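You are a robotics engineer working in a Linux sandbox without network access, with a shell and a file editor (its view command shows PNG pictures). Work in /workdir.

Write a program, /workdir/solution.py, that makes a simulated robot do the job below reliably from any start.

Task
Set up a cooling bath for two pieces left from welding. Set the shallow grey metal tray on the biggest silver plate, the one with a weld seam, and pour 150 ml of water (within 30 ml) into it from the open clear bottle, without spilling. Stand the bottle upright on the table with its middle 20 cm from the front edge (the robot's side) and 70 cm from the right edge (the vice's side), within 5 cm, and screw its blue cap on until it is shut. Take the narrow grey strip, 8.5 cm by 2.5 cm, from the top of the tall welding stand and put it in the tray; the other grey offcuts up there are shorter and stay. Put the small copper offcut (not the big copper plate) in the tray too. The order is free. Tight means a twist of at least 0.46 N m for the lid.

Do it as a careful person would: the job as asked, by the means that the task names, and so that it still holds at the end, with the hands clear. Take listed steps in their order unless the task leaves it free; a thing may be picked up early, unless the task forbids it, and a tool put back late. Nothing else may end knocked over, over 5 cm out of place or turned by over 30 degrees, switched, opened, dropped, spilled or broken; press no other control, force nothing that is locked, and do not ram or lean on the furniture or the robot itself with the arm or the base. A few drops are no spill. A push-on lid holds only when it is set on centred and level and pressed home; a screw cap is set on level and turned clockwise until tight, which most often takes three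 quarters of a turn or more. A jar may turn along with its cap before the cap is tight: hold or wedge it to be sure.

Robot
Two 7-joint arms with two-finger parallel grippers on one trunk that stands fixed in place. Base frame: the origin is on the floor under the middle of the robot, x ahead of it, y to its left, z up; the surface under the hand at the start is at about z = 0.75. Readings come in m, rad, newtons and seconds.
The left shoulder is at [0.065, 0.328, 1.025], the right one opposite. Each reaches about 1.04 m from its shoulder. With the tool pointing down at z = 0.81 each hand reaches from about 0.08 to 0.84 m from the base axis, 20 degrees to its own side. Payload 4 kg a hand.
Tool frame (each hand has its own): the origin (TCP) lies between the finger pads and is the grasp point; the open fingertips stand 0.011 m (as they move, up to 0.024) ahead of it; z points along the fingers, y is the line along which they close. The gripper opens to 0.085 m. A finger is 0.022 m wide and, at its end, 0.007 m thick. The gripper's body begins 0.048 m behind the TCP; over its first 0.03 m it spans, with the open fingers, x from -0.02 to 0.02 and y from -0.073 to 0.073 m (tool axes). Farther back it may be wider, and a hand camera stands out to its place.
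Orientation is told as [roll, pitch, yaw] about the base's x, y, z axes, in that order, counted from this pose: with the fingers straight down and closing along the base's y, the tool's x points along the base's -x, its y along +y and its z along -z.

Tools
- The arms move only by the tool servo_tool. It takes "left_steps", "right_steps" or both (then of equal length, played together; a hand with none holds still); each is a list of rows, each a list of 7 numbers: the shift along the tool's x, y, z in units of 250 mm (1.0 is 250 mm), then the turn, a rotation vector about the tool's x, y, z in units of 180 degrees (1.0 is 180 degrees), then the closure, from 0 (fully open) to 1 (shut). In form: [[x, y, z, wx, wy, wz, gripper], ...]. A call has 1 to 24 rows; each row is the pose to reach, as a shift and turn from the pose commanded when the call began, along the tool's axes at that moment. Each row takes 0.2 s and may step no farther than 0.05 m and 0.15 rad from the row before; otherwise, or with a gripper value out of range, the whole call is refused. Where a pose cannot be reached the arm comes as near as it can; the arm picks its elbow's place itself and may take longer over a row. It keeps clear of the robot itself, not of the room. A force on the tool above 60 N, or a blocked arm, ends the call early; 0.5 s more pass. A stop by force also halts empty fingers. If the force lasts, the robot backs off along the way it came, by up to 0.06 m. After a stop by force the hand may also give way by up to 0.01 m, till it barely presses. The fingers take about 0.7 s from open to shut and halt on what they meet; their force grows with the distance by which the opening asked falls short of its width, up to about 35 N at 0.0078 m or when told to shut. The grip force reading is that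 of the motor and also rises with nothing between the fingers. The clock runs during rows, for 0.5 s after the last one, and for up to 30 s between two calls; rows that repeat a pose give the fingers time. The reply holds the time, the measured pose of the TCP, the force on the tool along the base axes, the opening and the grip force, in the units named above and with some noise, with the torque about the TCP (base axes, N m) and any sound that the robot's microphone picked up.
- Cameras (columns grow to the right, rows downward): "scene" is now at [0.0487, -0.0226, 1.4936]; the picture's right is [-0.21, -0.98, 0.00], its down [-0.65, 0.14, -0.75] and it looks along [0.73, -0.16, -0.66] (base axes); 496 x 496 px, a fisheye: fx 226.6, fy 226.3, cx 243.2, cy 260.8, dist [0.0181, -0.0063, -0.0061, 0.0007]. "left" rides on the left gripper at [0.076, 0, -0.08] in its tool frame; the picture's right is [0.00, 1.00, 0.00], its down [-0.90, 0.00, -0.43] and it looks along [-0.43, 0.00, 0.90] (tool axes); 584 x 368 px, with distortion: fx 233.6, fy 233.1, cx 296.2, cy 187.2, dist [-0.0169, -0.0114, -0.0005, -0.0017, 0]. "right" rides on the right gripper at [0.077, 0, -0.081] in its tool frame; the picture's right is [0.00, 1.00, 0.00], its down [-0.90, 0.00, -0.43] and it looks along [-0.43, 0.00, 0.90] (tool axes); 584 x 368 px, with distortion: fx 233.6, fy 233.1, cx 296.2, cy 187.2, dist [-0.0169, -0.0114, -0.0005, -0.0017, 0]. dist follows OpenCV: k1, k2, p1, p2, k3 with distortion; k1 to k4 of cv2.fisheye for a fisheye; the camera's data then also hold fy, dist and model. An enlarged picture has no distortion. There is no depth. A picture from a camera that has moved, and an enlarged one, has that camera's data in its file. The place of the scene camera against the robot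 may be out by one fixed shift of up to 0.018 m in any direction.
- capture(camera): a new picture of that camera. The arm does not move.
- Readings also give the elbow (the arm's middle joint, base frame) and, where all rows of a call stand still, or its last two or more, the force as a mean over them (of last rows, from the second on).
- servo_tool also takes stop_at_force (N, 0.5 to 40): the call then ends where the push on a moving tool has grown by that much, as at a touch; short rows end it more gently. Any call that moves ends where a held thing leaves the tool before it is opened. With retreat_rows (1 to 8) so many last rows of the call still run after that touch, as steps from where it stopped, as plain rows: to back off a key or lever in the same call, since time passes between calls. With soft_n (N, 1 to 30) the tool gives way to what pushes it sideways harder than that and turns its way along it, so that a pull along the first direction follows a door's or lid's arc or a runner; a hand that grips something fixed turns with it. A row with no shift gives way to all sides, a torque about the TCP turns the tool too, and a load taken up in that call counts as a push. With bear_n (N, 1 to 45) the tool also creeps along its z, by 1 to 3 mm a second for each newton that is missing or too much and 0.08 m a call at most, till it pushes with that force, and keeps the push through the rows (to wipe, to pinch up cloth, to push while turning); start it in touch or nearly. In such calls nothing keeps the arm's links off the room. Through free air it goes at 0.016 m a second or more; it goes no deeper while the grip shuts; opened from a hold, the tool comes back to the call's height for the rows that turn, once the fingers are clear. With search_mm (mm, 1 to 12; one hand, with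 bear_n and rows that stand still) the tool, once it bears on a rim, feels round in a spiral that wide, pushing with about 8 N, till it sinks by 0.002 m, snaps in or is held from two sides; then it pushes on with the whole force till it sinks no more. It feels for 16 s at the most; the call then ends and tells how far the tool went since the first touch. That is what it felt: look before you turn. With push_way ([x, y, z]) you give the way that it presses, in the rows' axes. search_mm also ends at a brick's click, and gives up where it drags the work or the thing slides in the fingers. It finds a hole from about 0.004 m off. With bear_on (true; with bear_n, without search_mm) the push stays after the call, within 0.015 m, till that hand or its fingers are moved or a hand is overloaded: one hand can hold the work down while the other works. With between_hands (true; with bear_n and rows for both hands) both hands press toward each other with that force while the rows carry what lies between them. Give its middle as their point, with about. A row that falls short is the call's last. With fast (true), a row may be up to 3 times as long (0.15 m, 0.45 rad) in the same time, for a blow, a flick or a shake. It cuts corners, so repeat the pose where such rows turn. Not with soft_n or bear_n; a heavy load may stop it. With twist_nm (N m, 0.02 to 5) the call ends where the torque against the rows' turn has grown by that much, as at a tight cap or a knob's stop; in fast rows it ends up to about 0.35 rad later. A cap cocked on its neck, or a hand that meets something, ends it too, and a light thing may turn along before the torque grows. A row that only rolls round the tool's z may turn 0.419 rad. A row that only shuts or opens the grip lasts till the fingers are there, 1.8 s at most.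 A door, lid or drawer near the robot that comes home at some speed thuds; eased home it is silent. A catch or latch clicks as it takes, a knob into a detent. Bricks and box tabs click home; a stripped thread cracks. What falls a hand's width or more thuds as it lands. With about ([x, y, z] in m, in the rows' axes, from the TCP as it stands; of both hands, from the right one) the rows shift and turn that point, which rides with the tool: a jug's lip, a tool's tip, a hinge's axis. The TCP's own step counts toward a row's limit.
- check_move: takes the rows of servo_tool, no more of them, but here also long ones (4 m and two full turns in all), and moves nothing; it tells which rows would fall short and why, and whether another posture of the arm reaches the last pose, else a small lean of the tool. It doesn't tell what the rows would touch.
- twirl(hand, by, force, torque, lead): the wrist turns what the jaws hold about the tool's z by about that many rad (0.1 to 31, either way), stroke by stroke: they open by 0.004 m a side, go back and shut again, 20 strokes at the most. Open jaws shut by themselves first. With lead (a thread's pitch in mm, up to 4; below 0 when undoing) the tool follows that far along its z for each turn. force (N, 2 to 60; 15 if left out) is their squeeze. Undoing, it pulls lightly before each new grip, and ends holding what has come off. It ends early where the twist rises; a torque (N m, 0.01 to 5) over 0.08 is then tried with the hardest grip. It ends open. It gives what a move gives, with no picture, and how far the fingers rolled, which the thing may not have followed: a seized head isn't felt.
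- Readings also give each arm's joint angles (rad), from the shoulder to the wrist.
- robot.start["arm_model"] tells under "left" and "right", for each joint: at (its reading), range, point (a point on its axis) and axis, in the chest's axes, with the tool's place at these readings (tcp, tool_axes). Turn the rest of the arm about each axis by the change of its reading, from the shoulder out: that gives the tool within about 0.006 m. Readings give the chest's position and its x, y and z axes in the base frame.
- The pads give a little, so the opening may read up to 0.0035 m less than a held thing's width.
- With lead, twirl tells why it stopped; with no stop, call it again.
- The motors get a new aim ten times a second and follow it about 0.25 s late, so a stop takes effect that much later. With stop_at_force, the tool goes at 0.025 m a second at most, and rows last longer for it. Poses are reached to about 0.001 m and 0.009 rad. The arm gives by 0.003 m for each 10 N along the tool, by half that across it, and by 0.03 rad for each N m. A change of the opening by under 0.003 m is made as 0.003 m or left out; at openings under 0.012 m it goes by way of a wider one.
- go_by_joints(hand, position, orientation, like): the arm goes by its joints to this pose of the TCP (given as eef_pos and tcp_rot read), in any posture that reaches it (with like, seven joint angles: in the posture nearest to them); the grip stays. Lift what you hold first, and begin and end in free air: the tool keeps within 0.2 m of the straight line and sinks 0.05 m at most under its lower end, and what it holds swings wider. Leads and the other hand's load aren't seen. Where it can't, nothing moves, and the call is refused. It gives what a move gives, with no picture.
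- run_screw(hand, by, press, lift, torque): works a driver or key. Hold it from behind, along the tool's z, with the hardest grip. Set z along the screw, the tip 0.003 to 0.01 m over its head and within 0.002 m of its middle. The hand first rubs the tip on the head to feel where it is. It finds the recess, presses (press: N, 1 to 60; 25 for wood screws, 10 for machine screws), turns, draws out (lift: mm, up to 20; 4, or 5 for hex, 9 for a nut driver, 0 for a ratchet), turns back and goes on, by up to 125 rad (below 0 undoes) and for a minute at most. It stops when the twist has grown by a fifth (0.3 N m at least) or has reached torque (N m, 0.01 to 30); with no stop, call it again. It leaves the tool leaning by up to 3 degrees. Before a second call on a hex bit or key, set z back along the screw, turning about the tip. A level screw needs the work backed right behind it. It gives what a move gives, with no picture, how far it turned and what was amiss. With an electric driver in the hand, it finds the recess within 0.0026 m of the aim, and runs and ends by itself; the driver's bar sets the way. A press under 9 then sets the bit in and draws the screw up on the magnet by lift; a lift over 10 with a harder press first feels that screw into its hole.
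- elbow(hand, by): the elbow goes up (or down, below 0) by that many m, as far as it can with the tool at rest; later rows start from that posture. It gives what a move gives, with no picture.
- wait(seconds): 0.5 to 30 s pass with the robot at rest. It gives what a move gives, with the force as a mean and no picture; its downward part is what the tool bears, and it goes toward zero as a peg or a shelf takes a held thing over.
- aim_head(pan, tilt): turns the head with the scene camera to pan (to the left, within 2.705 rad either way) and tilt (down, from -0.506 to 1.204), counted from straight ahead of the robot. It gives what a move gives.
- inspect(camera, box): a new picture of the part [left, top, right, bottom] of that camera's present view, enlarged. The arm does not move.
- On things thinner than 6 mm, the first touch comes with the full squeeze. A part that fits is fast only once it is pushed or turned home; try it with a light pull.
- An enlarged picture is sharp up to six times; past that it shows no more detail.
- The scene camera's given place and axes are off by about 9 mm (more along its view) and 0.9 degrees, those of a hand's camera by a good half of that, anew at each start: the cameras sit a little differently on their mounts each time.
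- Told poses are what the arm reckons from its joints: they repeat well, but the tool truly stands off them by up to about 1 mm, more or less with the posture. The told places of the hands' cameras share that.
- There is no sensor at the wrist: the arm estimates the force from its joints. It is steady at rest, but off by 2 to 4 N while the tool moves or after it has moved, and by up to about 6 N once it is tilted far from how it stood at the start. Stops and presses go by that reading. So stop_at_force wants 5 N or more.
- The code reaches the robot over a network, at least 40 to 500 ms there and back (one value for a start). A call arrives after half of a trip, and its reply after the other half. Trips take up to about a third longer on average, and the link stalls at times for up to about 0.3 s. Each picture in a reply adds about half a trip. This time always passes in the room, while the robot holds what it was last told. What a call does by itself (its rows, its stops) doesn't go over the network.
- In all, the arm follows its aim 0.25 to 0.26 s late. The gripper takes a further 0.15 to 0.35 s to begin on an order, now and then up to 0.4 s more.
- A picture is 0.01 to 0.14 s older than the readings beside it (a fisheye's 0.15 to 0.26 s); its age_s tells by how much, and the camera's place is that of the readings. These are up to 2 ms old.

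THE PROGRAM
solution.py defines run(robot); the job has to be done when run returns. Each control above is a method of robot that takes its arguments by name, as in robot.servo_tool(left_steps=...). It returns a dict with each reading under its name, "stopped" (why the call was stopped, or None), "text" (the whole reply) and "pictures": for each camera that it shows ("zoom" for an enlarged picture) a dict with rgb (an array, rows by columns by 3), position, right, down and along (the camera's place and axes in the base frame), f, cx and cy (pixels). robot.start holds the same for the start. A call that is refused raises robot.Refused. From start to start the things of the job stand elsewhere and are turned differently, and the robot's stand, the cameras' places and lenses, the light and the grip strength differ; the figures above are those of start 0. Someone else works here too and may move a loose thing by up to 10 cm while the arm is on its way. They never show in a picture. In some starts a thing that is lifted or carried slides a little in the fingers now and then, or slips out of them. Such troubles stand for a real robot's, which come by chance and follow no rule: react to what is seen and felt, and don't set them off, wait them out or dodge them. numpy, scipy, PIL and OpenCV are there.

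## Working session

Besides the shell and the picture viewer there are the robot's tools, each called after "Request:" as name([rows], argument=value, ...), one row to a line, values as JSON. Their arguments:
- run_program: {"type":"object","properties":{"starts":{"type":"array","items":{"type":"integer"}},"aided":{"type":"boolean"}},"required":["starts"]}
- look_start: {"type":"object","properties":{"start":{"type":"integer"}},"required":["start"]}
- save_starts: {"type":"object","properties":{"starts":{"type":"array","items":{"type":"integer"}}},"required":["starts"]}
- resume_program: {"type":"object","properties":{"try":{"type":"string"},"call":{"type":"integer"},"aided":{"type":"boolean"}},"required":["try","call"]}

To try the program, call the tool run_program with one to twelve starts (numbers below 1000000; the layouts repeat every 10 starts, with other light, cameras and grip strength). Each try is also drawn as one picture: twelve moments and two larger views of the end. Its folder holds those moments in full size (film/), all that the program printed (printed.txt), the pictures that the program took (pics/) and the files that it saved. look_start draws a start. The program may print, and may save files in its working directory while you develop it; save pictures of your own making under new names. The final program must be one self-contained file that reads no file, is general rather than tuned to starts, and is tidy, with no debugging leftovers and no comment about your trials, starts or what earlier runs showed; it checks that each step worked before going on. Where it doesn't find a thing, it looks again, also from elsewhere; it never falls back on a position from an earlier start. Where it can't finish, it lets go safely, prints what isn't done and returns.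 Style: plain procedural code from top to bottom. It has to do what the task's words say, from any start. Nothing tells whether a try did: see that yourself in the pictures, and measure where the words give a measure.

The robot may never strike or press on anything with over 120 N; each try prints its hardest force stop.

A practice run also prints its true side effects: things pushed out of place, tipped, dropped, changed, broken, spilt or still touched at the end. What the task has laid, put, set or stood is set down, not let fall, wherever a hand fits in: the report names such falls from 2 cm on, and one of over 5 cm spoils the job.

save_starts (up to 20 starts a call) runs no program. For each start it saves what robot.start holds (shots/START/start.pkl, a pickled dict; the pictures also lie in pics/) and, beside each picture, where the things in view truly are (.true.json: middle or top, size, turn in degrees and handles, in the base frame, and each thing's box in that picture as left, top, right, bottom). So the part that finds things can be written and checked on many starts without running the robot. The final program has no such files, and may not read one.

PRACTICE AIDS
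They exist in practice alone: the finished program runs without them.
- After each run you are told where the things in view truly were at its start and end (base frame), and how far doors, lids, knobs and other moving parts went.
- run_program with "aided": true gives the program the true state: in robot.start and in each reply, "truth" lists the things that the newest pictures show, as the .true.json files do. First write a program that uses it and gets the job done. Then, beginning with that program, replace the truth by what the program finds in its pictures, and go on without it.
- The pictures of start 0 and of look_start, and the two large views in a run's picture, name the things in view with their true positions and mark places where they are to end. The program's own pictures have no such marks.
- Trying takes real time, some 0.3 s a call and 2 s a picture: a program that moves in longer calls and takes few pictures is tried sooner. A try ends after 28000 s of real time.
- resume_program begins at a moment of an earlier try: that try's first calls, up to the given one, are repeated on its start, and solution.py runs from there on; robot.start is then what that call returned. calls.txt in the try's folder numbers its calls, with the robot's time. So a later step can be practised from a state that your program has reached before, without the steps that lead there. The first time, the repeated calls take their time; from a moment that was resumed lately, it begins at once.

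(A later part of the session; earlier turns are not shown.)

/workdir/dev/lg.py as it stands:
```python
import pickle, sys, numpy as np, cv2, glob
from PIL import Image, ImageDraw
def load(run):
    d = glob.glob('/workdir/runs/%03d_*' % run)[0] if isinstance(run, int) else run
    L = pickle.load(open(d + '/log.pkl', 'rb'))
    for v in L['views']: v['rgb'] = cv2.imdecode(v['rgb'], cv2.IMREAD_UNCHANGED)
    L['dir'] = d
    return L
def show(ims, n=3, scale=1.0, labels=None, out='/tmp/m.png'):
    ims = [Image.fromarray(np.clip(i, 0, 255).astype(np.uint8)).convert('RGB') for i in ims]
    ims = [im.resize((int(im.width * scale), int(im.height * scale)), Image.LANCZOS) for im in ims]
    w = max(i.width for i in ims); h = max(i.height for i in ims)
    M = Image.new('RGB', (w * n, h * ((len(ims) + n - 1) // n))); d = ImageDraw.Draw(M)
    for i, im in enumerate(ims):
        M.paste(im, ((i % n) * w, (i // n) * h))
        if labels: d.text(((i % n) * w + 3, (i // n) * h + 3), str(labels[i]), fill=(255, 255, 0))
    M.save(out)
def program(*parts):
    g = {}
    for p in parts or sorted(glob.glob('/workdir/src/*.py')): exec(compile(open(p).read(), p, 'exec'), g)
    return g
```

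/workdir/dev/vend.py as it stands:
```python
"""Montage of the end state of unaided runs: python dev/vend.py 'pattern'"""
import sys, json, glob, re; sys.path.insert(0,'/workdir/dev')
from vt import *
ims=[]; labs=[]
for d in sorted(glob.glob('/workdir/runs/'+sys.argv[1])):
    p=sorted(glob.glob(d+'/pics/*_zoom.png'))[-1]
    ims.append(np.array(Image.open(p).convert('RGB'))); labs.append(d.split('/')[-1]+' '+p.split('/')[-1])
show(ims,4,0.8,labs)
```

Request:
run_program(starts=[7100,7211,7322,7433,7544,7655,7766,7877,7988,8099,8203,8314])

```text
start 7100: the program ran to its end; ended at 489 s after 214 calls; force stops 0; side effects: none; picture: runs/035_start7100/film.png
truly, at the start (base frame, m): sample tray middle [0.374, 0.015, 0.765], turned -153.0 degrees; welded sample plate middle [0.542, -0.24, 0.753], turned -111.0 degrees; water bottle middle [0.356, -0.188, 0.859], turned 102.0 degrees; welding table middle [0.947, -0.126, 0.375], turned -90.0 degrees; run-off strip middle [0.622, 0.297, 1.161], turned -90.0 degrees; copper offcut middle [0.233, -0.048, 0.752], turned -21.0 degrees; stainless shim middle [0.617, 0.375, 1.161], turned -76.0 degrees; air valve middle [0.44, 0.441, 0.814], turned to 0.0 degrees (shut 0.0, open 90.0); steel offcut middle [0.715, 0.307, 1.162], turned -86.0 degrees; lid middle [0.42, -0.32, 0.758], turned -90.0 degrees; jig lever middle [0.33, 0.551, 0.819], turned to 0.0 degrees (shut 0.0, open 90.0); steel offcut middle [0.775, 0.314, 1.161], turned -88.0 degrees; scouring pad middle [0.56, -0.39, 0.761]
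truly, at the end (base frame, m): sample tray middle [0.545, -0.241, 0.771], turned -111.0 degrees; welded sample plate middle [0.542, -0.24, 0.753], turned -111.0 degrees; water bottle middle [0.406, -0.197, 0.859], turned 100.0 degrees; welding table middle [0.947, -0.126, 0.375], turned -90.0 degrees; stainless shim middle [0.617, 0.375, 1.161], turned -76.0 degrees; lid middle [0.406, -0.197, 0.963], turned -42.0 degrees; air valve middle [0.44, 0.441, 0.814], turned to 0.0 degrees (shut 0.0, open 90.0); jig lever middle [0.33, 0.551, 0.819], turned to 0.0 degrees (shut 0.0, open 90.0); steel offcut middle [0.715, 0.307, 1.162], turned -86.0 degrees; marker pen middle [0.54, -0.57, 0.759], turned -75.0 degrees; scouring pad middle [0.56, -0.39, 0.761]; steel offcut middle [0.775, 0.314, 1.161], turned -88.0 degrees; steel block middle [0.66, -0.39, 0.775], turned -85.0 degrees
truly, parts that move: air valve turns from 0 (shut) to 90 (open) degrees: 0 at the start, 0 to 0 on the way, 0 at the end; jig lever turns from 0 (shut) to 90 (open) degrees: 0 at the start, 0 to 0 on the way, 0 at the end; vice screw handle turns from 0 (shut) to 2448 (open) degrees: 0 at the start, 0 to 0 on the way, 0 at the end; vice jaw slides from 0 (shut) to 34 (open) mm: 0 at the start, 0 to 0 on the way, 0 at the end

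start 7211: the program ran to its end; ended at 491 s after 219 calls; force stops 0; side effects: none; picture: runs/035_start7211/film.png
truly, at the start (base frame, m): sample tray middle [0.331, 0.083, 0.765], turned 64.0 degrees; welded sample plate middle [0.695, -0.24, 0.753], turned 89.0 degrees; water bottle middle [0.39, -0.207, 0.859], turned -127.0 degrees; welding table middle [0.997, -0.126, 0.375], turned -90.0 degrees; run-off strip middle [0.672, 0.297, 1.161], turned -90.0 degrees; copper offcut middle [0.282, -0.067, 0.752], turned -12.0 degrees; stainless shim middle [0.667, 0.375, 1.161], turned -76.0 degrees; air valve middle [0.49, 0.441, 0.814], turned to 0.0 degrees (shut 0.0, open 90.0); jig lever middle [0.38, 0.551, 0.819], turned to 0.0 degrees (shut 0.0, open 90.0); lid middle [0.47, -0.32, 0.758], turned -90.0 degrees; steel offcut middle [0.765, 0.307, 1.162], turned -86.0 degrees; scouring pad middle [0.61, -0.39, 0.761]
truly, at the end (base frame, m): sample tray middle [0.693, -0.237, 0.771], turned 88.0 degrees; welded sample plate middle [0.695, -0.24, 0.753], turned 89.0 degrees; water bottle middle [0.443, -0.197, 0.859], turned -139.0 degrees; welding table middle [0.997, -0.126, 0.375], turned -90.0 degrees; stainless shim middle [0.667, 0.375, 1.161], turned -76.0 degrees; lid middle [0.443, -0.197, 0.964], turned -55.0 degrees; air valve middle [0.49, 0.441, 0.814], turned to 0.0 degrees (shut 0.0, open 90.0); jig lever middle [0.38, 0.551, 0.819], turned to 0.0 degrees (shut 0.0, open 90.0); marker pen middle [0.59, -0.57, 0.759], turned -75.0 degrees; steel offcut middle [0.765, 0.307, 1.162], turned -86.0 degrees; scouring pad middle [0.61, -0.39, 0.761]
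truly, parts that move: air valve turns from 0 (shut) to 90 (open) degrees: 0 at the start, 0 to 0 on the way, 0 at the end; jig lever turns from 0 (shut) to 90 (open) degrees: 0 at the start, 0 to 0 on the way, 0 at the end; vice screw handle turns from 0 (shut) to 2448 (open) degrees: 0 at the start, 0 to 0 on the way, 0 at the end; vice jaw slides from 0 (shut) to 34 (open) mm: 0 at the start, 0 to 0 on the way, 0 at the end

start 7322: the program ran to its end; ended at 464 s after 238 calls; force stops 0; side effects: none; picture: runs/035_start7322/film.png
truly, at the start (base frame, m): sample tray middle [0.373, 0.271, 0.765], turned 2.0 degrees; welded sample plate middle [0.564, -0.179, 0.753], turned -3.0 degrees; water bottle middle [0.344, 0.033, 0.859], turned 4.0 degrees; welding table middle [0.947, -0.076, 0.375], turned -90.0 degrees; run-off strip middle [0.622, 0.347, 1.161], turned -90.0 degrees; copper offcut middle [0.319, -0.071, 0.752], turned -34.0 degrees; stainless shim middle [0.617, 0.425, 1.161], turned -76.0 degrees; steel offcut middle [0.715, 0.357, 1.162], turned -86.0 degrees; air valve middle [0.44, 0.491, 0.814], turned to 0.0 degrees (shut 0.0, open 90.0); lid middle [0.42, -0.27, 0.758], turned -90.0 degrees; steel offcut middle [0.775, 0.364, 1.161], turned -88.0 degrees; jig lever middle [0.33, 0.601, 0.819], turned to 0.0 degrees (shut 0.0, open 90.0); scouring pad middle [0.56, -0.34, 0.761]; marker pen middle [0.54, -0.52, 0.759], turned -75.0 degrees
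truly, at the end (base frame, m): sample tray middle [0.565, -0.18, 0.771], turned -2.0 degrees; welded sample plate middle [0.564, -0.179, 0.753], turned -3.0 degrees; water bottle middle [0.401, -0.151, 0.859], turned 11.0 degrees; welding table middle [0.947, -0.076, 0.375], turned -90.0 degrees; stainless shim middle [0.617, 0.425, 1.161], turned -76.0 degrees; air valve middle [0.44, 0.491, 0.814], turned to 0.0 degrees (shut 0.0, open 90.0); steel offcut middle [0.715, 0.357, 1.162], turned -86.0 degrees; lid middle [0.401, -0.151, 0.964], turned 53.0 degrees; marker pen middle [0.54, -0.52, 0.759], turned -75.0 degrees; jig lever middle [0.33, 0.601, 0.819], turned to 0.0 degrees (shut 0.0, open 90.0); scouring pad middle [0.56, -0.34, 0.761]; steel offcut middle [0.775, 0.364, 1.161], turned -88.0 degrees; vice screw handle middle [0.534, -0.779, 0.816], turned to 0.0 degrees (shut 0.0, open 2448.0); vice jaw middle [0.603, -0.76, 0.822], slid to 0.0 (shut 0.0, open 0.034)
truly, parts that move: air valve turns from 0 (shut) to 90 (open) degrees: 0 at the start, 0 to 0 on the way, 0 at the end; jig lever turns from 0 (shut) to 90 (open) degrees: 0 at the start, 0 to 0 on the way, 0 at the end; vice screw handle turns from 0 (shut) to 2448 (open) degrees: 0 at the start, 0 to 0 on the way, 0 at the end; vice jaw slides from 0 (shut) to 34 (open) mm: 0 at the start, 0 to 0 on the way, 0 at the end

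start 7433: the program ran to its end; ended at 491 s after 217 calls; force stops 0; side effects: none; picture: runs/035_start7433/film.png
truly, at the start (base frame, m): sample tray middle [0.284, 0.214, 0.765], turned -165.0 degrees; welded sample plate middle [0.649, -0.229, 0.753], turned 155.0 degrees; water bottle middle [0.408, -0.153, 0.859], turned 16.0 degrees; welding table middle [0.947, -0.176, 0.375], turned -90.0 degrees; run-off strip middle [0.622, 0.247, 1.161], turned -90.0 degrees; copper offcut middle [0.428, 0.072, 0.752], turned 59.0 degrees; stainless shim middle [0.617, 0.325, 1.161], turned -76.0 degrees; air valve middle [0.44, 0.391, 0.814], turned to 0.0 degrees (shut 0.0, open 90.0); steel offcut middle [0.715, 0.257, 1.162], turned -86.0 degrees; jig lever middle [0.33, 0.501, 0.819], turned to 0.0 degrees (shut 0.0, open 90.0); lid middle [0.42, -0.37, 0.758], turned -90.0 degrees; steel offcut middle [0.775, 0.264, 1.161], turned -88.0 degrees; scouring pad middle [0.56, -0.44, 0.761]
truly, at the end (base frame, m): sample tray middle [0.65, -0.23, 0.771], turned 155.0 degrees; welded sample plate middle [0.649, -0.229, 0.753], turned 155.0 degrees; water bottle middle [0.399, -0.249, 0.859], turned 11.0 degrees; welding table middle [0.947, -0.176, 0.375], turned -90.0 degrees; stainless shim middle [0.617, 0.325, 1.161], turned -76.0 degrees; lid middle [0.399, -0.249, 0.964], turned 49.0 degrees; air valve middle [0.44, 0.391, 0.814], turned to 0.0 degrees (shut 0.0, open 90.0); jig lever middle [0.33, 0.501, 0.819], turned to 0.0 degrees (shut 0.0, open 90.0); steel offcut middle [0.715, 0.257, 1.162], turned -86.0 degrees; scouring pad middle [0.56, -0.44, 0.761]; marker pen middle [0.54, -0.62, 0.759], turned -75.0 degrees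; steel block middle [0.66, -0.44, 0.775], turned -85.0 degrees; steel offcut middle [0.775, 0.264, 1.161], turned -88.0 degrees
truly, parts that move: air valve turns from 0 (shut) to 90 (open) degrees: 0 at the start, 0 to 0 on the way, 0 at the end; jig lever turns from 0 (shut) to 90 (open) degrees: 0 at the start, 0 to 0 on the way, 0 at the end; vice screw handle turns from 0 (shut) to 2448 (open) degrees: 0 at the start, 0 to 0 on the way, 0 at the end; vice jaw slides from 0 (shut) to 34 (open) mm: 0 at the start, 0 to 0 on the way, 0 at the end

start 7544: the program ran to its end; ended at 557 s after 265 calls; force stops 0; side effects: none; picture: runs/035_start7544/film.png
truly, at the start (base frame, m): sample tray middle [0.271, 0.131, 0.765], turned 52.0 degrees; welded sample plate middle [0.673, -0.181, 0.753], turned 100.0 degrees; water bottle middle [0.243, -0.073, 0.859], turned 21.0 degrees; welding table middle [0.947, -0.126, 0.375], turned -90.0 degrees; run-off strip middle [0.622, 0.297, 1.161], turned -90.0 degrees; copper offcut middle [0.357, -0.322, 0.752], turned 9.0 degrees; stainless shim middle [0.617, 0.375, 1.161], turned -76.0 degrees; air valve middle [0.44, 0.441, 0.814], turned to 0.0 degrees (shut 0.0, open 90.0); steel offcut middle [0.715, 0.307, 1.162], turned -86.0 degrees; lid middle [0.42, -0.32, 0.758], turned -90.0 degrees; jig lever middle [0.33, 0.551, 0.819], turned to 0.0 degrees (shut 0.0, open 90.0); steel offcut middle [0.775, 0.314, 1.161], turned -88.0 degrees; scouring pad middle [0.56, -0.39, 0.761]
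truly, at the end (base frame, m): sample tray middle [0.671, -0.179, 0.771], turned 100.0 degrees; welded sample plate middle [0.673, -0.181, 0.753], turned 100.0 degrees; water bottle middle [0.398, -0.201, 0.859], turned 31.0 degrees; welding table middle [0.947, -0.126, 0.375], turned -90.0 degrees; stainless shim middle [0.617, 0.375, 1.161], turned -76.0 degrees; lid middle [0.398, -0.201, 0.963], turned 53.0 degrees; air valve middle [0.44, 0.441, 0.814], turned to 0.0 degrees (shut 0.0, open 90.0); jig lever middle [0.33, 0.551, 0.819], turned to 0.0 degrees (shut 0.0, open 90.0); steel offcut middle [0.715, 0.307, 1.162], turned -86.0 degrees; marker pen middle [0.54, -0.57, 0.759], turned -75.0 degrees; scouring pad middle [0.56, -0.39, 0.761]; steel offcut middle [0.775, 0.314, 1.161], turned -88.0 degrees; steel block middle [0.66, -0.39, 0.775], turned -85.0 degrees
truly, parts that move: air valve turns from 0 (shut) to 90 (open) degrees: 0 at the start, 0 to 0 on the way, 0 at the end; jig lever turns from 0 (shut) to 90 (open) degrees: 0 at the start, 0 to 0 on the way, 0 at the end; vice screw handle turns from 0 (shut) to 2448 (open) degrees: 0 at the start, 0 to 0 on the way, 0 at the end; vice jaw slides from 0 (shut) to 34 (open) mm: 0 at the start, 0 to 0 on the way, 0 at the end; locating dowel slides from 0 (shut) to 12 (open) mm: 0 at the start, 0 to 0 on the way, 0 at the end

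start 7655: the program ran to its end; ended at 497 s after 212 calls; force stops 0; side effects: none; picture: runs/035_start7655/film.png
truly, at the start (base frame, m): sample tray middle [0.287, 0.083, 0.765], turned 152.0 degrees; welded sample plate middle [0.652, -0.192, 0.753], turned 84.0 degrees; water bottle middle [0.459, -0.098, 0.859], turned -99.0 degrees; welding table middle [0.947, -0.176, 0.375], turned -90.0 degrees; run-off strip middle [0.622, 0.247, 1.161], turned -90.0 degrees; copper offcut middle [0.231, -0.152, 0.752], turned 24.0 degrees; stainless shim middle [0.617, 0.325, 1.161], turned -76.0 degrees; air valve middle [0.44, 0.391, 0.814], turned to 0.0 degrees (shut 0.0, open 90.0); steel offcut middle [0.715, 0.257, 1.162], turned -86.0 degrees; jig lever middle [0.33, 0.501, 0.819], turned to 0.0 degrees (shut 0.0, open 90.0); lid middle [0.42, -0.37, 0.758], turned -90.0 degrees; steel offcut middle [0.775, 0.264, 1.161], turned -88.0 degrees; scouring pad middle [0.56, -0.44, 0.761]
truly, at the end (base frame, m): sample tray middle [0.652, -0.191, 0.771], turned 85.0 degrees; welded sample plate middle [0.652, -0.192, 0.753], turned 84.0 degrees; water bottle middle [0.403, -0.253, 0.859], turned -118.0 degrees; welding table middle [0.947, -0.176, 0.375], turned -90.0 degrees; stainless shim middle [0.617, 0.325, 1.161], turned -76.0 degrees; lid middle [0.403, -0.253, 0.964], turned 52.0 degrees; air valve middle [0.44, 0.391, 0.814], turned to 0.0 degrees (shut 0.0, open 90.0); jig lever middle [0.33, 0.501, 0.819], turned to 0.0 degrees (shut 0.0, open 90.0); steel offcut middle [0.715, 0.257, 1.162], turned -86.0 degrees; scouring pad middle [0.56, -0.44, 0.761]; marker pen middle [0.54, -0.62, 0.759], turned -75.0 degrees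; steel block middle [0.66, -0.44, 0.775], turned -85.0 degrees; steel offcut middle [0.775, 0.264, 1.161], turned -88.0 degrees
truly, parts that move: air valve turns from 0 (shut) to 90 (open) degrees: 0 at the start, 0 to 0 on the way, 0 at the end; jig lever turns from 0 (shut) to 90 (open) degrees: 0 at the start, 0 to 0 on the way, 0 at the end; vice screw handle turns from 0 (shut) to 2448 (open) degrees: 0 at the start, 0 to 0 on the way, 0 at the end; vice jaw slides from 0 (shut) to 34 (open) mm: 0 at the start, 0 to 0 on the way, 0 at the end

start 7766: the program ran to its end; ended at 491 s after 253 calls; force stops 0; side effects: none; picture: runs/035_start7766/film.png
truly, at the start (base frame, m): sample tray middle [0.425, 0.283, 0.765], turned 17.0 degrees; welded sample plate middle [0.651, -0.136, 0.753], turned 83.0 degrees; water bottle middle [0.452, -0.023, 0.859], turned 168.0 degrees; welding table middle [0.947, -0.076, 0.375], turned -90.0 degrees; run-off strip middle [0.622, 0.347, 1.161], turned -90.0 degrees; copper offcut middle [0.263, -0.108, 0.752], turned -178.0 degrees; stainless shim middle [0.617, 0.425, 1.161], turned -76.0 degrees; steel offcut middle [0.715, 0.357, 1.162], turned -86.0 degrees; air valve middle [0.44, 0.491, 0.814], turned to 0.0 degrees (shut 0.0, open 90.0); lid middle [0.42, -0.27, 0.758], turned -90.0 degrees; steel offcut middle [0.775, 0.364, 1.161], turned -88.0 degrees; jig lever middle [0.33, 0.601, 0.819], turned to 0.0 degrees (shut 0.0, open 90.0); scouring pad middle [0.56, -0.34, 0.761]; marker pen middle [0.54, -0.52, 0.759], turned -75.0 degrees
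truly, at the end (base frame, m): sample tray middle [0.648, -0.134, 0.771], turned -98.0 degrees; welded sample plate middle [0.651, -0.136, 0.753], turned 82.0 degrees; water bottle middle [0.398, -0.149, 0.859], turned 160.0 degrees; welding table middle [0.947, -0.076, 0.375], turned -90.0 degrees; stainless shim middle [0.617, 0.425, 1.161], turned -76.0 degrees; air valve middle [0.44, 0.491, 0.814], turned to 0.0 degrees (shut 0.0, open 90.0); steel offcut middle [0.715, 0.357, 1.162], turned -86.0 degrees; lid middle [0.398, -0.149, 0.964], turned 51.0 degrees; marker pen middle [0.54, -0.52, 0.759], turned -75.0 degrees; jig lever middle [0.33, 0.601, 0.819], turned to 0.0 degrees (shut 0.0, open 90.0); scouring pad middle [0.56, -0.34, 0.761]; steel offcut middle [0.775, 0.364, 1.161], turned -88.0 degrees; vice screw handle middle [0.534, -0.779, 0.816], turned to 0.0 degrees (shut 0.0, open 2448.0); vice jaw middle [0.603, -0.76, 0.822], slid to 0.0 (shut 0.0, open 0.034)
truly, parts that move: air valve turns from 0 (shut) to 90 (open) degrees: 0 at the start, 0 to 0 on the way, 0 at the end; jig lever turns from 0 (shut) to 90 (open) degrees: 0 at the start, 0 to 0 on the way, 0 at the end; vice screw handle turns from 0 (shut) to 2448 (open) degrees: 0 at the start, 0 to 0 on the way, 0 at the end; vice jaw slides from 0 (shut) to 34 (open) mm: 0 at the start, 0 to 0 on the way, 0 at the end

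start 7877: the program ran to its end; ended at 526 s after 256 calls; force stops 0; side effects: none; picture: runs/035_start7877/film.png
truly, at the start (base frame, m): sample tray middle [0.39, 0.253, 0.765], turned -31.0 degrees; welded sample plate middle [0.609, -0.144, 0.753], turned 29.0 degrees; water bottle middle [0.442, -0.023, 0.859], turned -8.0 degrees; welding table middle [0.997, -0.126, 0.375], turned -90.0 degrees; run-off strip middle [0.672, 0.297, 1.161], turned -90.0 degrees; copper offcut middle [0.276, -0.237, 0.752], turned -54.0 degrees; stainless shim middle [0.667, 0.375, 1.161], turned -76.0 degrees; air valve middle [0.49, 0.441, 0.814], turned to 0.0 degrees (shut 0.0, open 90.0); jig lever middle [0.38, 0.551, 0.819], turned to 0.0 degrees (shut 0.0, open 90.0); lid middle [0.47, -0.32, 0.758], turned -90.0 degrees; steel offcut middle [0.765, 0.307, 1.162], turned -86.0 degrees; scouring pad middle [0.61, -0.39, 0.761]
truly, at the end (base frame, m): sample tray middle [0.612, -0.142, 0.771], turned 29.0 degrees; welded sample plate middle [0.609, -0.144, 0.753], turned 29.0 degrees; water bottle middle [0.454, -0.197, 0.859], turned -25.0 degrees; welding table middle [0.997, -0.126, 0.375], turned -90.0 degrees; stainless shim middle [0.667, 0.375, 1.161], turned -76.0 degrees; lid middle [0.454, -0.197, 0.963], turned 51.0 degrees; air valve middle [0.49, 0.441, 0.814], turned to 0.0 degrees (shut 0.0, open 90.0); jig lever middle [0.38, 0.551, 0.819], turned to 0.0 degrees (shut 0.0, open 90.0); marker pen middle [0.59, -0.57, 0.759], turned -75.0 degrees; steel offcut middle [0.765, 0.307, 1.162], turned -86.0 degrees; scouring pad middle [0.61, -0.39, 0.761]
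truly, parts that move: air valve turns from 0 (shut) to 90 (open) degrees: 0 at the start, 0 to 0 on the way, 0 at the end; jig lever turns from 0 (shut) to 90 (open) degrees: 0 at the start, 0 to 0 on the way, 0 at the end; vice screw handle turns from 0 (shut) to 2448 (open) degrees: 0 at the start, 0 to 0 on the way, 0 at the end; vice jaw slides from 0 (shut) to 34 (open) mm: 0 at the start, 0 to 0 on the way, 0 at the end

start 7988: the program ran to its end; ended at 481 s after 242 calls; force stops 0; side effects: none; picture: runs/035_start7988/film.png
truly, at the start (base frame, m): sample tray middle [0.316, 0.179, 0.765], turned 126.0 degrees; welded sample plate middle [0.529, -0.193, 0.753], turned -89.0 degrees; water bottle middle [0.265, -0.069, 0.859], turned -24.0 degrees; welding table middle [0.947, -0.076, 0.375], turned -90.0 degrees; run-off strip middle [0.622, 0.347, 1.161], turned -90.0 degrees; copper offcut middle [0.227, -0.166, 0.752], turned -142.0 degrees; stainless shim middle [0.617, 0.425, 1.161], turned -76.0 degrees; steel offcut middle [0.715, 0.357, 1.162], turned -86.0 degrees; air valve middle [0.44, 0.491, 0.814], turned to 0.0 degrees (shut 0.0, open 90.0); lid middle [0.42, -0.27, 0.758], turned -90.0 degrees; steel offcut middle [0.775, 0.364, 1.161], turned -88.0 degrees; jig lever middle [0.33, 0.601, 0.819], turned to 0.0 degrees (shut 0.0, open 90.0); scouring pad middle [0.56, -0.34, 0.761]; marker pen middle [0.54, -0.52, 0.759], turned -75.0 degrees
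truly, at the end (base frame, m): sample tray middle [0.528, -0.193, 0.771], turned 91.0 degrees; welded sample plate middle [0.529, -0.193, 0.753], turned -89.0 degrees; water bottle middle [0.399, -0.147, 0.859], turned -20.0 degrees; welding table middle [0.947, -0.076, 0.375], turned -90.0 degrees; stainless shim middle [0.617, 0.425, 1.161], turned -76.0 degrees; air valve middle [0.44, 0.491, 0.814], turned to 0.0 degrees (shut 0.0, open 90.0); steel offcut middle [0.715, 0.357, 1.162], turned -86.0 degrees; marker pen middle [0.54, -0.52, 0.759], turned -75.0 degrees; lid middle [0.399, -0.147, 0.964], turned -48.0 degrees; jig lever middle [0.33, 0.601, 0.819], turned to 0.0 degrees (shut 0.0, open 90.0); scouring pad middle [0.56, -0.34, 0.761]; steel offcut middle [0.775, 0.364, 1.161], turned -88.0 degrees; vice screw handle middle [0.534, -0.779, 0.816], turned to 0.0 degrees (shut 0.0, open 2448.0); vice jaw middle [0.603, -0.76, 0.822], slid to 0.0 (shut 0.0, open 0.034)
truly, parts that move: air valve turns from 0 (shut) to 90 (open) degrees: 0 at the start, 0 to 0 on the way, 0 at the end; jig lever turns from 0 (shut) to 90 (open) degrees: 0 at the start, 0 to 0 on the way, 0 at the end; vice screw handle turns from 0 (shut) to 2448 (open) degrees: 0 at the start, 0 to 0 on the way, 0 at the end; vice jaw slides from 0 (shut) to 34 (open) mm: 0 at the start, 0 to 0 on the way, 0 at the end

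start 8099: the program ran to its end; ended at 501 s after 243 calls; force stops 0; side effects: run-off strip was let fall 3 cm into its place; picture: runs/035_start8099/film.png
truly, at the start (base frame, m): sample tray middle [0.34, 0.175, 0.765], turned 133.0 degrees; welded sample plate middle [0.663, -0.213, 0.753], turned -173.0 degrees; water bottle middle [0.452, -0.018, 0.859], turned -56.0 degrees; welding table middle [0.997, -0.126, 0.375], turned -90.0 degrees; run-off strip middle [0.672, 0.297, 1.161], turned -90.0 degrees; copper offcut middle [0.308, -0.143, 0.752], turned -90.0 degrees; stainless shim middle [0.667, 0.375, 1.161], turned -76.0 degrees; air valve middle [0.49, 0.441, 0.814], turned to 0.0 degrees (shut 0.0, open 90.0); jig lever middle [0.38, 0.551, 0.819], turned to 0.0 degrees (shut 0.0, open 90.0); lid middle [0.47, -0.32, 0.758], turned -90.0 degrees; steel offcut middle [0.765, 0.307, 1.162], turned -86.0 degrees; scouring pad middle [0.61, -0.39, 0.761]
truly, at the end (base frame, m): sample tray middle [0.666, -0.213, 0.771], turned 8.0 degrees; welded sample plate middle [0.663, -0.213, 0.753], turned -173.0 degrees; water bottle middle [0.451, -0.2, 0.859], turned -49.0 degrees; welding table middle [0.997, -0.126, 0.375], turned -90.0 degrees; stainless shim middle [0.667, 0.375, 1.161], turned -76.0 degrees; lid middle [0.451, -0.2, 0.963], turned 53.0 degrees; air valve middle [0.49, 0.441, 0.814], turned to 0.0 degrees (shut 0.0, open 90.0); jig lever middle [0.38, 0.551, 0.819], turned to 0.0 degrees (shut 0.0, open 90.0); marker pen middle [0.59, -0.57, 0.759], turned -75.0 degrees; steel offcut middle [0.765, 0.307, 1.162], turned -86.0 degrees; scouring pad middle [0.61, -0.39, 0.761]
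truly, parts that move: air valve turns from 0 (shut) to 90 (open) degrees: 0 at the start, 0 to 0 on the way, 0 at the end; jig lever turns from 0 (shut) to 90 (open) degrees: 0 at the start, 0 to 0 on the way, 0 at the end; vice screw handle turns from 0 (shut) to 2448 (open) degrees: 0 at the start, 0 to 0 on the way, 0 at the end; vice jaw slides from 0 (shut) to 34 (open) mm: 0 at the start, 0 to 0 on the way, 0 at the end

start 8203: the program ran to its end; ended at 450 s after 214 calls; force stops 0; side effects: none; picture: runs/035_start8203/film.png
truly, at the start (base frame, m): sample tray middle [0.284, 0.214, 0.765], turned -165.0 degrees; welded sample plate middle [0.649, -0.229, 0.753], turned 155.0 degrees; water bottle middle [0.408, -0.153, 0.859], turned 16.0 degrees; welding table middle [0.947, -0.176, 0.375], turned -90.0 degrees; run-off strip middle [0.622, 0.247, 1.161], turned -90.0 degrees; copper offcut middle [0.428, 0.072, 0.752], turned 59.0 degrees; stainless shim middle [0.617, 0.325, 1.161], turned -76.0 degrees; air valve middle [0.44, 0.391, 0.814], turned to 0.0 degrees (shut 0.0, open 90.0); steel offcut middle [0.715, 0.257, 1.162], turned -86.0 degrees; jig lever middle [0.33, 0.501, 0.819], turned to 0.0 degrees (shut 0.0, open 90.0); lid middle [0.42, -0.37, 0.758], turned -90.0 degrees; steel offcut middle [0.775, 0.264, 1.161], turned -88.0 degrees; scouring pad middle [0.56, -0.44, 0.761]
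truly, at the end (base frame, m): sample tray middle [0.651, -0.228, 0.771], turned 154.0 degrees; welded sample plate middle [0.649, -0.229, 0.753], turned 155.0 degrees; water bottle middle [0.401, -0.246, 0.859], turned 11.0 degrees; welding table middle [0.947, -0.176, 0.375], turned -90.0 degrees; stainless shim middle [0.617, 0.325, 1.161], turned -76.0 degrees; lid middle [0.401, -0.246, 0.964], turned 52.0 degrees; air valve middle [0.44, 0.391, 0.814], turned to 0.0 degrees (shut 0.0, open 90.0); jig lever middle [0.33, 0.501, 0.819], turned to 0.0 degrees (shut 0.0, open 90.0); steel offcut middle [0.715, 0.257, 1.162], turned -86.0 degrees; scouring pad middle [0.56, -0.44, 0.761]; marker pen middle [0.54, -0.62, 0.759], turned -75.0 degrees; steel block middle [0.66, -0.44, 0.775], turned -85.0 degrees; steel offcut middle [0.775, 0.264, 1.161], turned -88.0 degrees
truly, parts that move: air valve turns from 0 (shut) to 90 (open) degrees: 0 at the start, 0 to 0 on the way, 0 at the end; jig lever turns from 0 (shut) to 90 (open) degrees: 0 at the start, 0 to 0 on the way, 0 at the end; vice screw handle turns from 0 (shut) to 2448 (open) degrees: 0 at the start, 0 to 0 on the way, 0 at the end; vice jaw slides from 0 (shut) to 34 (open) mm: 0 at the start, 0 to 0 on the way, 0 at the end

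start 8314: the program ran to its end; ended at 519 s after 218 calls; force stops 0; side effects: none; picture: runs/035_start8314/film.png
truly, at the start (base frame, m): sample tray middle [0.271, 0.131, 0.765], turned 52.0 degrees; welded sample plate middle [0.673, -0.181, 0.753], turned 100.0 degrees; water bottle middle [0.243, -0.073, 0.859], turned 21.0 degrees; welding table middle [0.947, -0.126, 0.375], turned -90.0 degrees; run-off strip middle [0.622, 0.297, 1.161], turned -90.0 degrees; copper offcut middle [0.357, -0.322, 0.752], turned 9.0 degrees; stainless shim middle [0.617, 0.375, 1.161], turned -76.0 degrees; air valve middle [0.44, 0.441, 0.814], turned to 0.0 degrees (shut 0.0, open 90.0); steel offcut middle [0.715, 0.307, 1.162], turned -86.0 degrees; lid middle [0.42, -0.32, 0.758], turned -90.0 degrees; jig lever middle [0.33, 0.551, 0.819], turned to 0.0 degrees (shut 0.0, open 90.0); steel offcut middle [0.775, 0.314, 1.161], turned -88.0 degrees; scouring pad middle [0.56, -0.39, 0.761]
truly, at the end (base frame, m): sample tray middle [0.672, -0.177, 0.771], turned 100.0 degrees; welded sample plate middle [0.673, -0.181, 0.753], turned 100.0 degrees; water bottle middle [0.402, -0.199, 0.859], turned 31.0 degrees; welding table middle [0.947, -0.126, 0.375], turned -90.0 degrees; stainless shim middle [0.617, 0.375, 1.161], turned -76.0 degrees; lid middle [0.402, -0.199, 0.963], turned 50.0 degrees; air valve middle [0.44, 0.441, 0.814], turned to 0.0 degrees (shut 0.0, open 90.0); jig lever middle [0.33, 0.551, 0.819], turned to 0.0 degrees (shut 0.0, open 90.0); steel offcut middle [0.715, 0.307, 1.162], turned -86.0 degrees; marker pen middle [0.54, -0.57, 0.759], turned -75.0 degrees; scouring pad middle [0.56, -0.39, 0.761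]; steel offcut middle [0.775, 0.314, 1.161], turned -88.0 degrees; steel block middle [0.66, -0.39, 0.775], turned -85.0 degrees
truly, parts that move: air valve turns from 0 (shut) to 90 (open) degrees: 0 at the start, 0 to 0 on the way, 0 at the end; jig lever turns from 0 (shut) to 90 (open) degrees: 0 at the start, 0 to 0 on the way, 0 at the end; vice screw handle turns from 0 (shut) to 2448 (open) degrees: 0 at the start, 0 to 0 on the way, 0 at the end; vice jaw slides from 0 (shut) to 34 (open) mm: 0 at the start, 0 to 0 on the way, 0 at the end
```

```bash
cd /workdir; export OMP_NUM_THREADS=1; cat runs/035_*/printed.txt | head; python dev/vend.py '035*'; cp /tmp/m.png /tmp/m1.png; python dev/vml2.py '035*' | sed 's/\[.*\]//' | tr '\n' ';'; cp /tmp/m.png /tmp/m2.png; echo; python dev/vml2.py '033*' | sed 's/\[.*\]//' | tr '\n' ';'; python - <<'E'
import sys, json, glob; sys.path.insert(0,'/workdir/dev')
from vt import *
ims=[];labs=[]
for s in (7322,7544,7766,7877,7988,8099):
    ps=[p for p in sorted(glob.glob('/workdir/runs/035_start%d/pics/*.png'%s)) if int(p.split('/')[-1][:3])>40 and p.endswith(('left.png','right.png'))]
    ps=[p for p in ps if json.load(open(p[:-3]+'json'))['along'][2]<-.7][:14]
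    for p in ps: ims.append(np.array(Image.open(p).convert('RGB'))); labs.append('%d %s'%(s,p.split('/')[-1][:5]))
    ims+= [np.zeros((368,584,3))]*(14-len(ps)); labs+=['']*(14-len(ps))
show(ims,7,.42,labs,out='/tmp/m3.png')
E
```

```text
035_start7100  ml 164;035_start7211  ml 141;035_start7322  ml 155;035_start7433  ml 159;035_start7544  ml 136;035_start7655  ml 155;035_start7766  ml 155;035_start7877  ml 143;035_start7988  ml 157;035_start8099  ml 159;035_start8203  ml 151;035_start8314  ml 149;
033_start5100  ml 134;033_start5211  ml 153;033_start5322  ml 149;033_start5433  ml 145;033_start5544  ml 138;033_start5655  ml 153;033_start5766  ml 168;033_start5877  ml 143;033_start5988  ml 143;033_start6099  ml 149;033_start6209  ml 145;033_start6317  ml 161;
```

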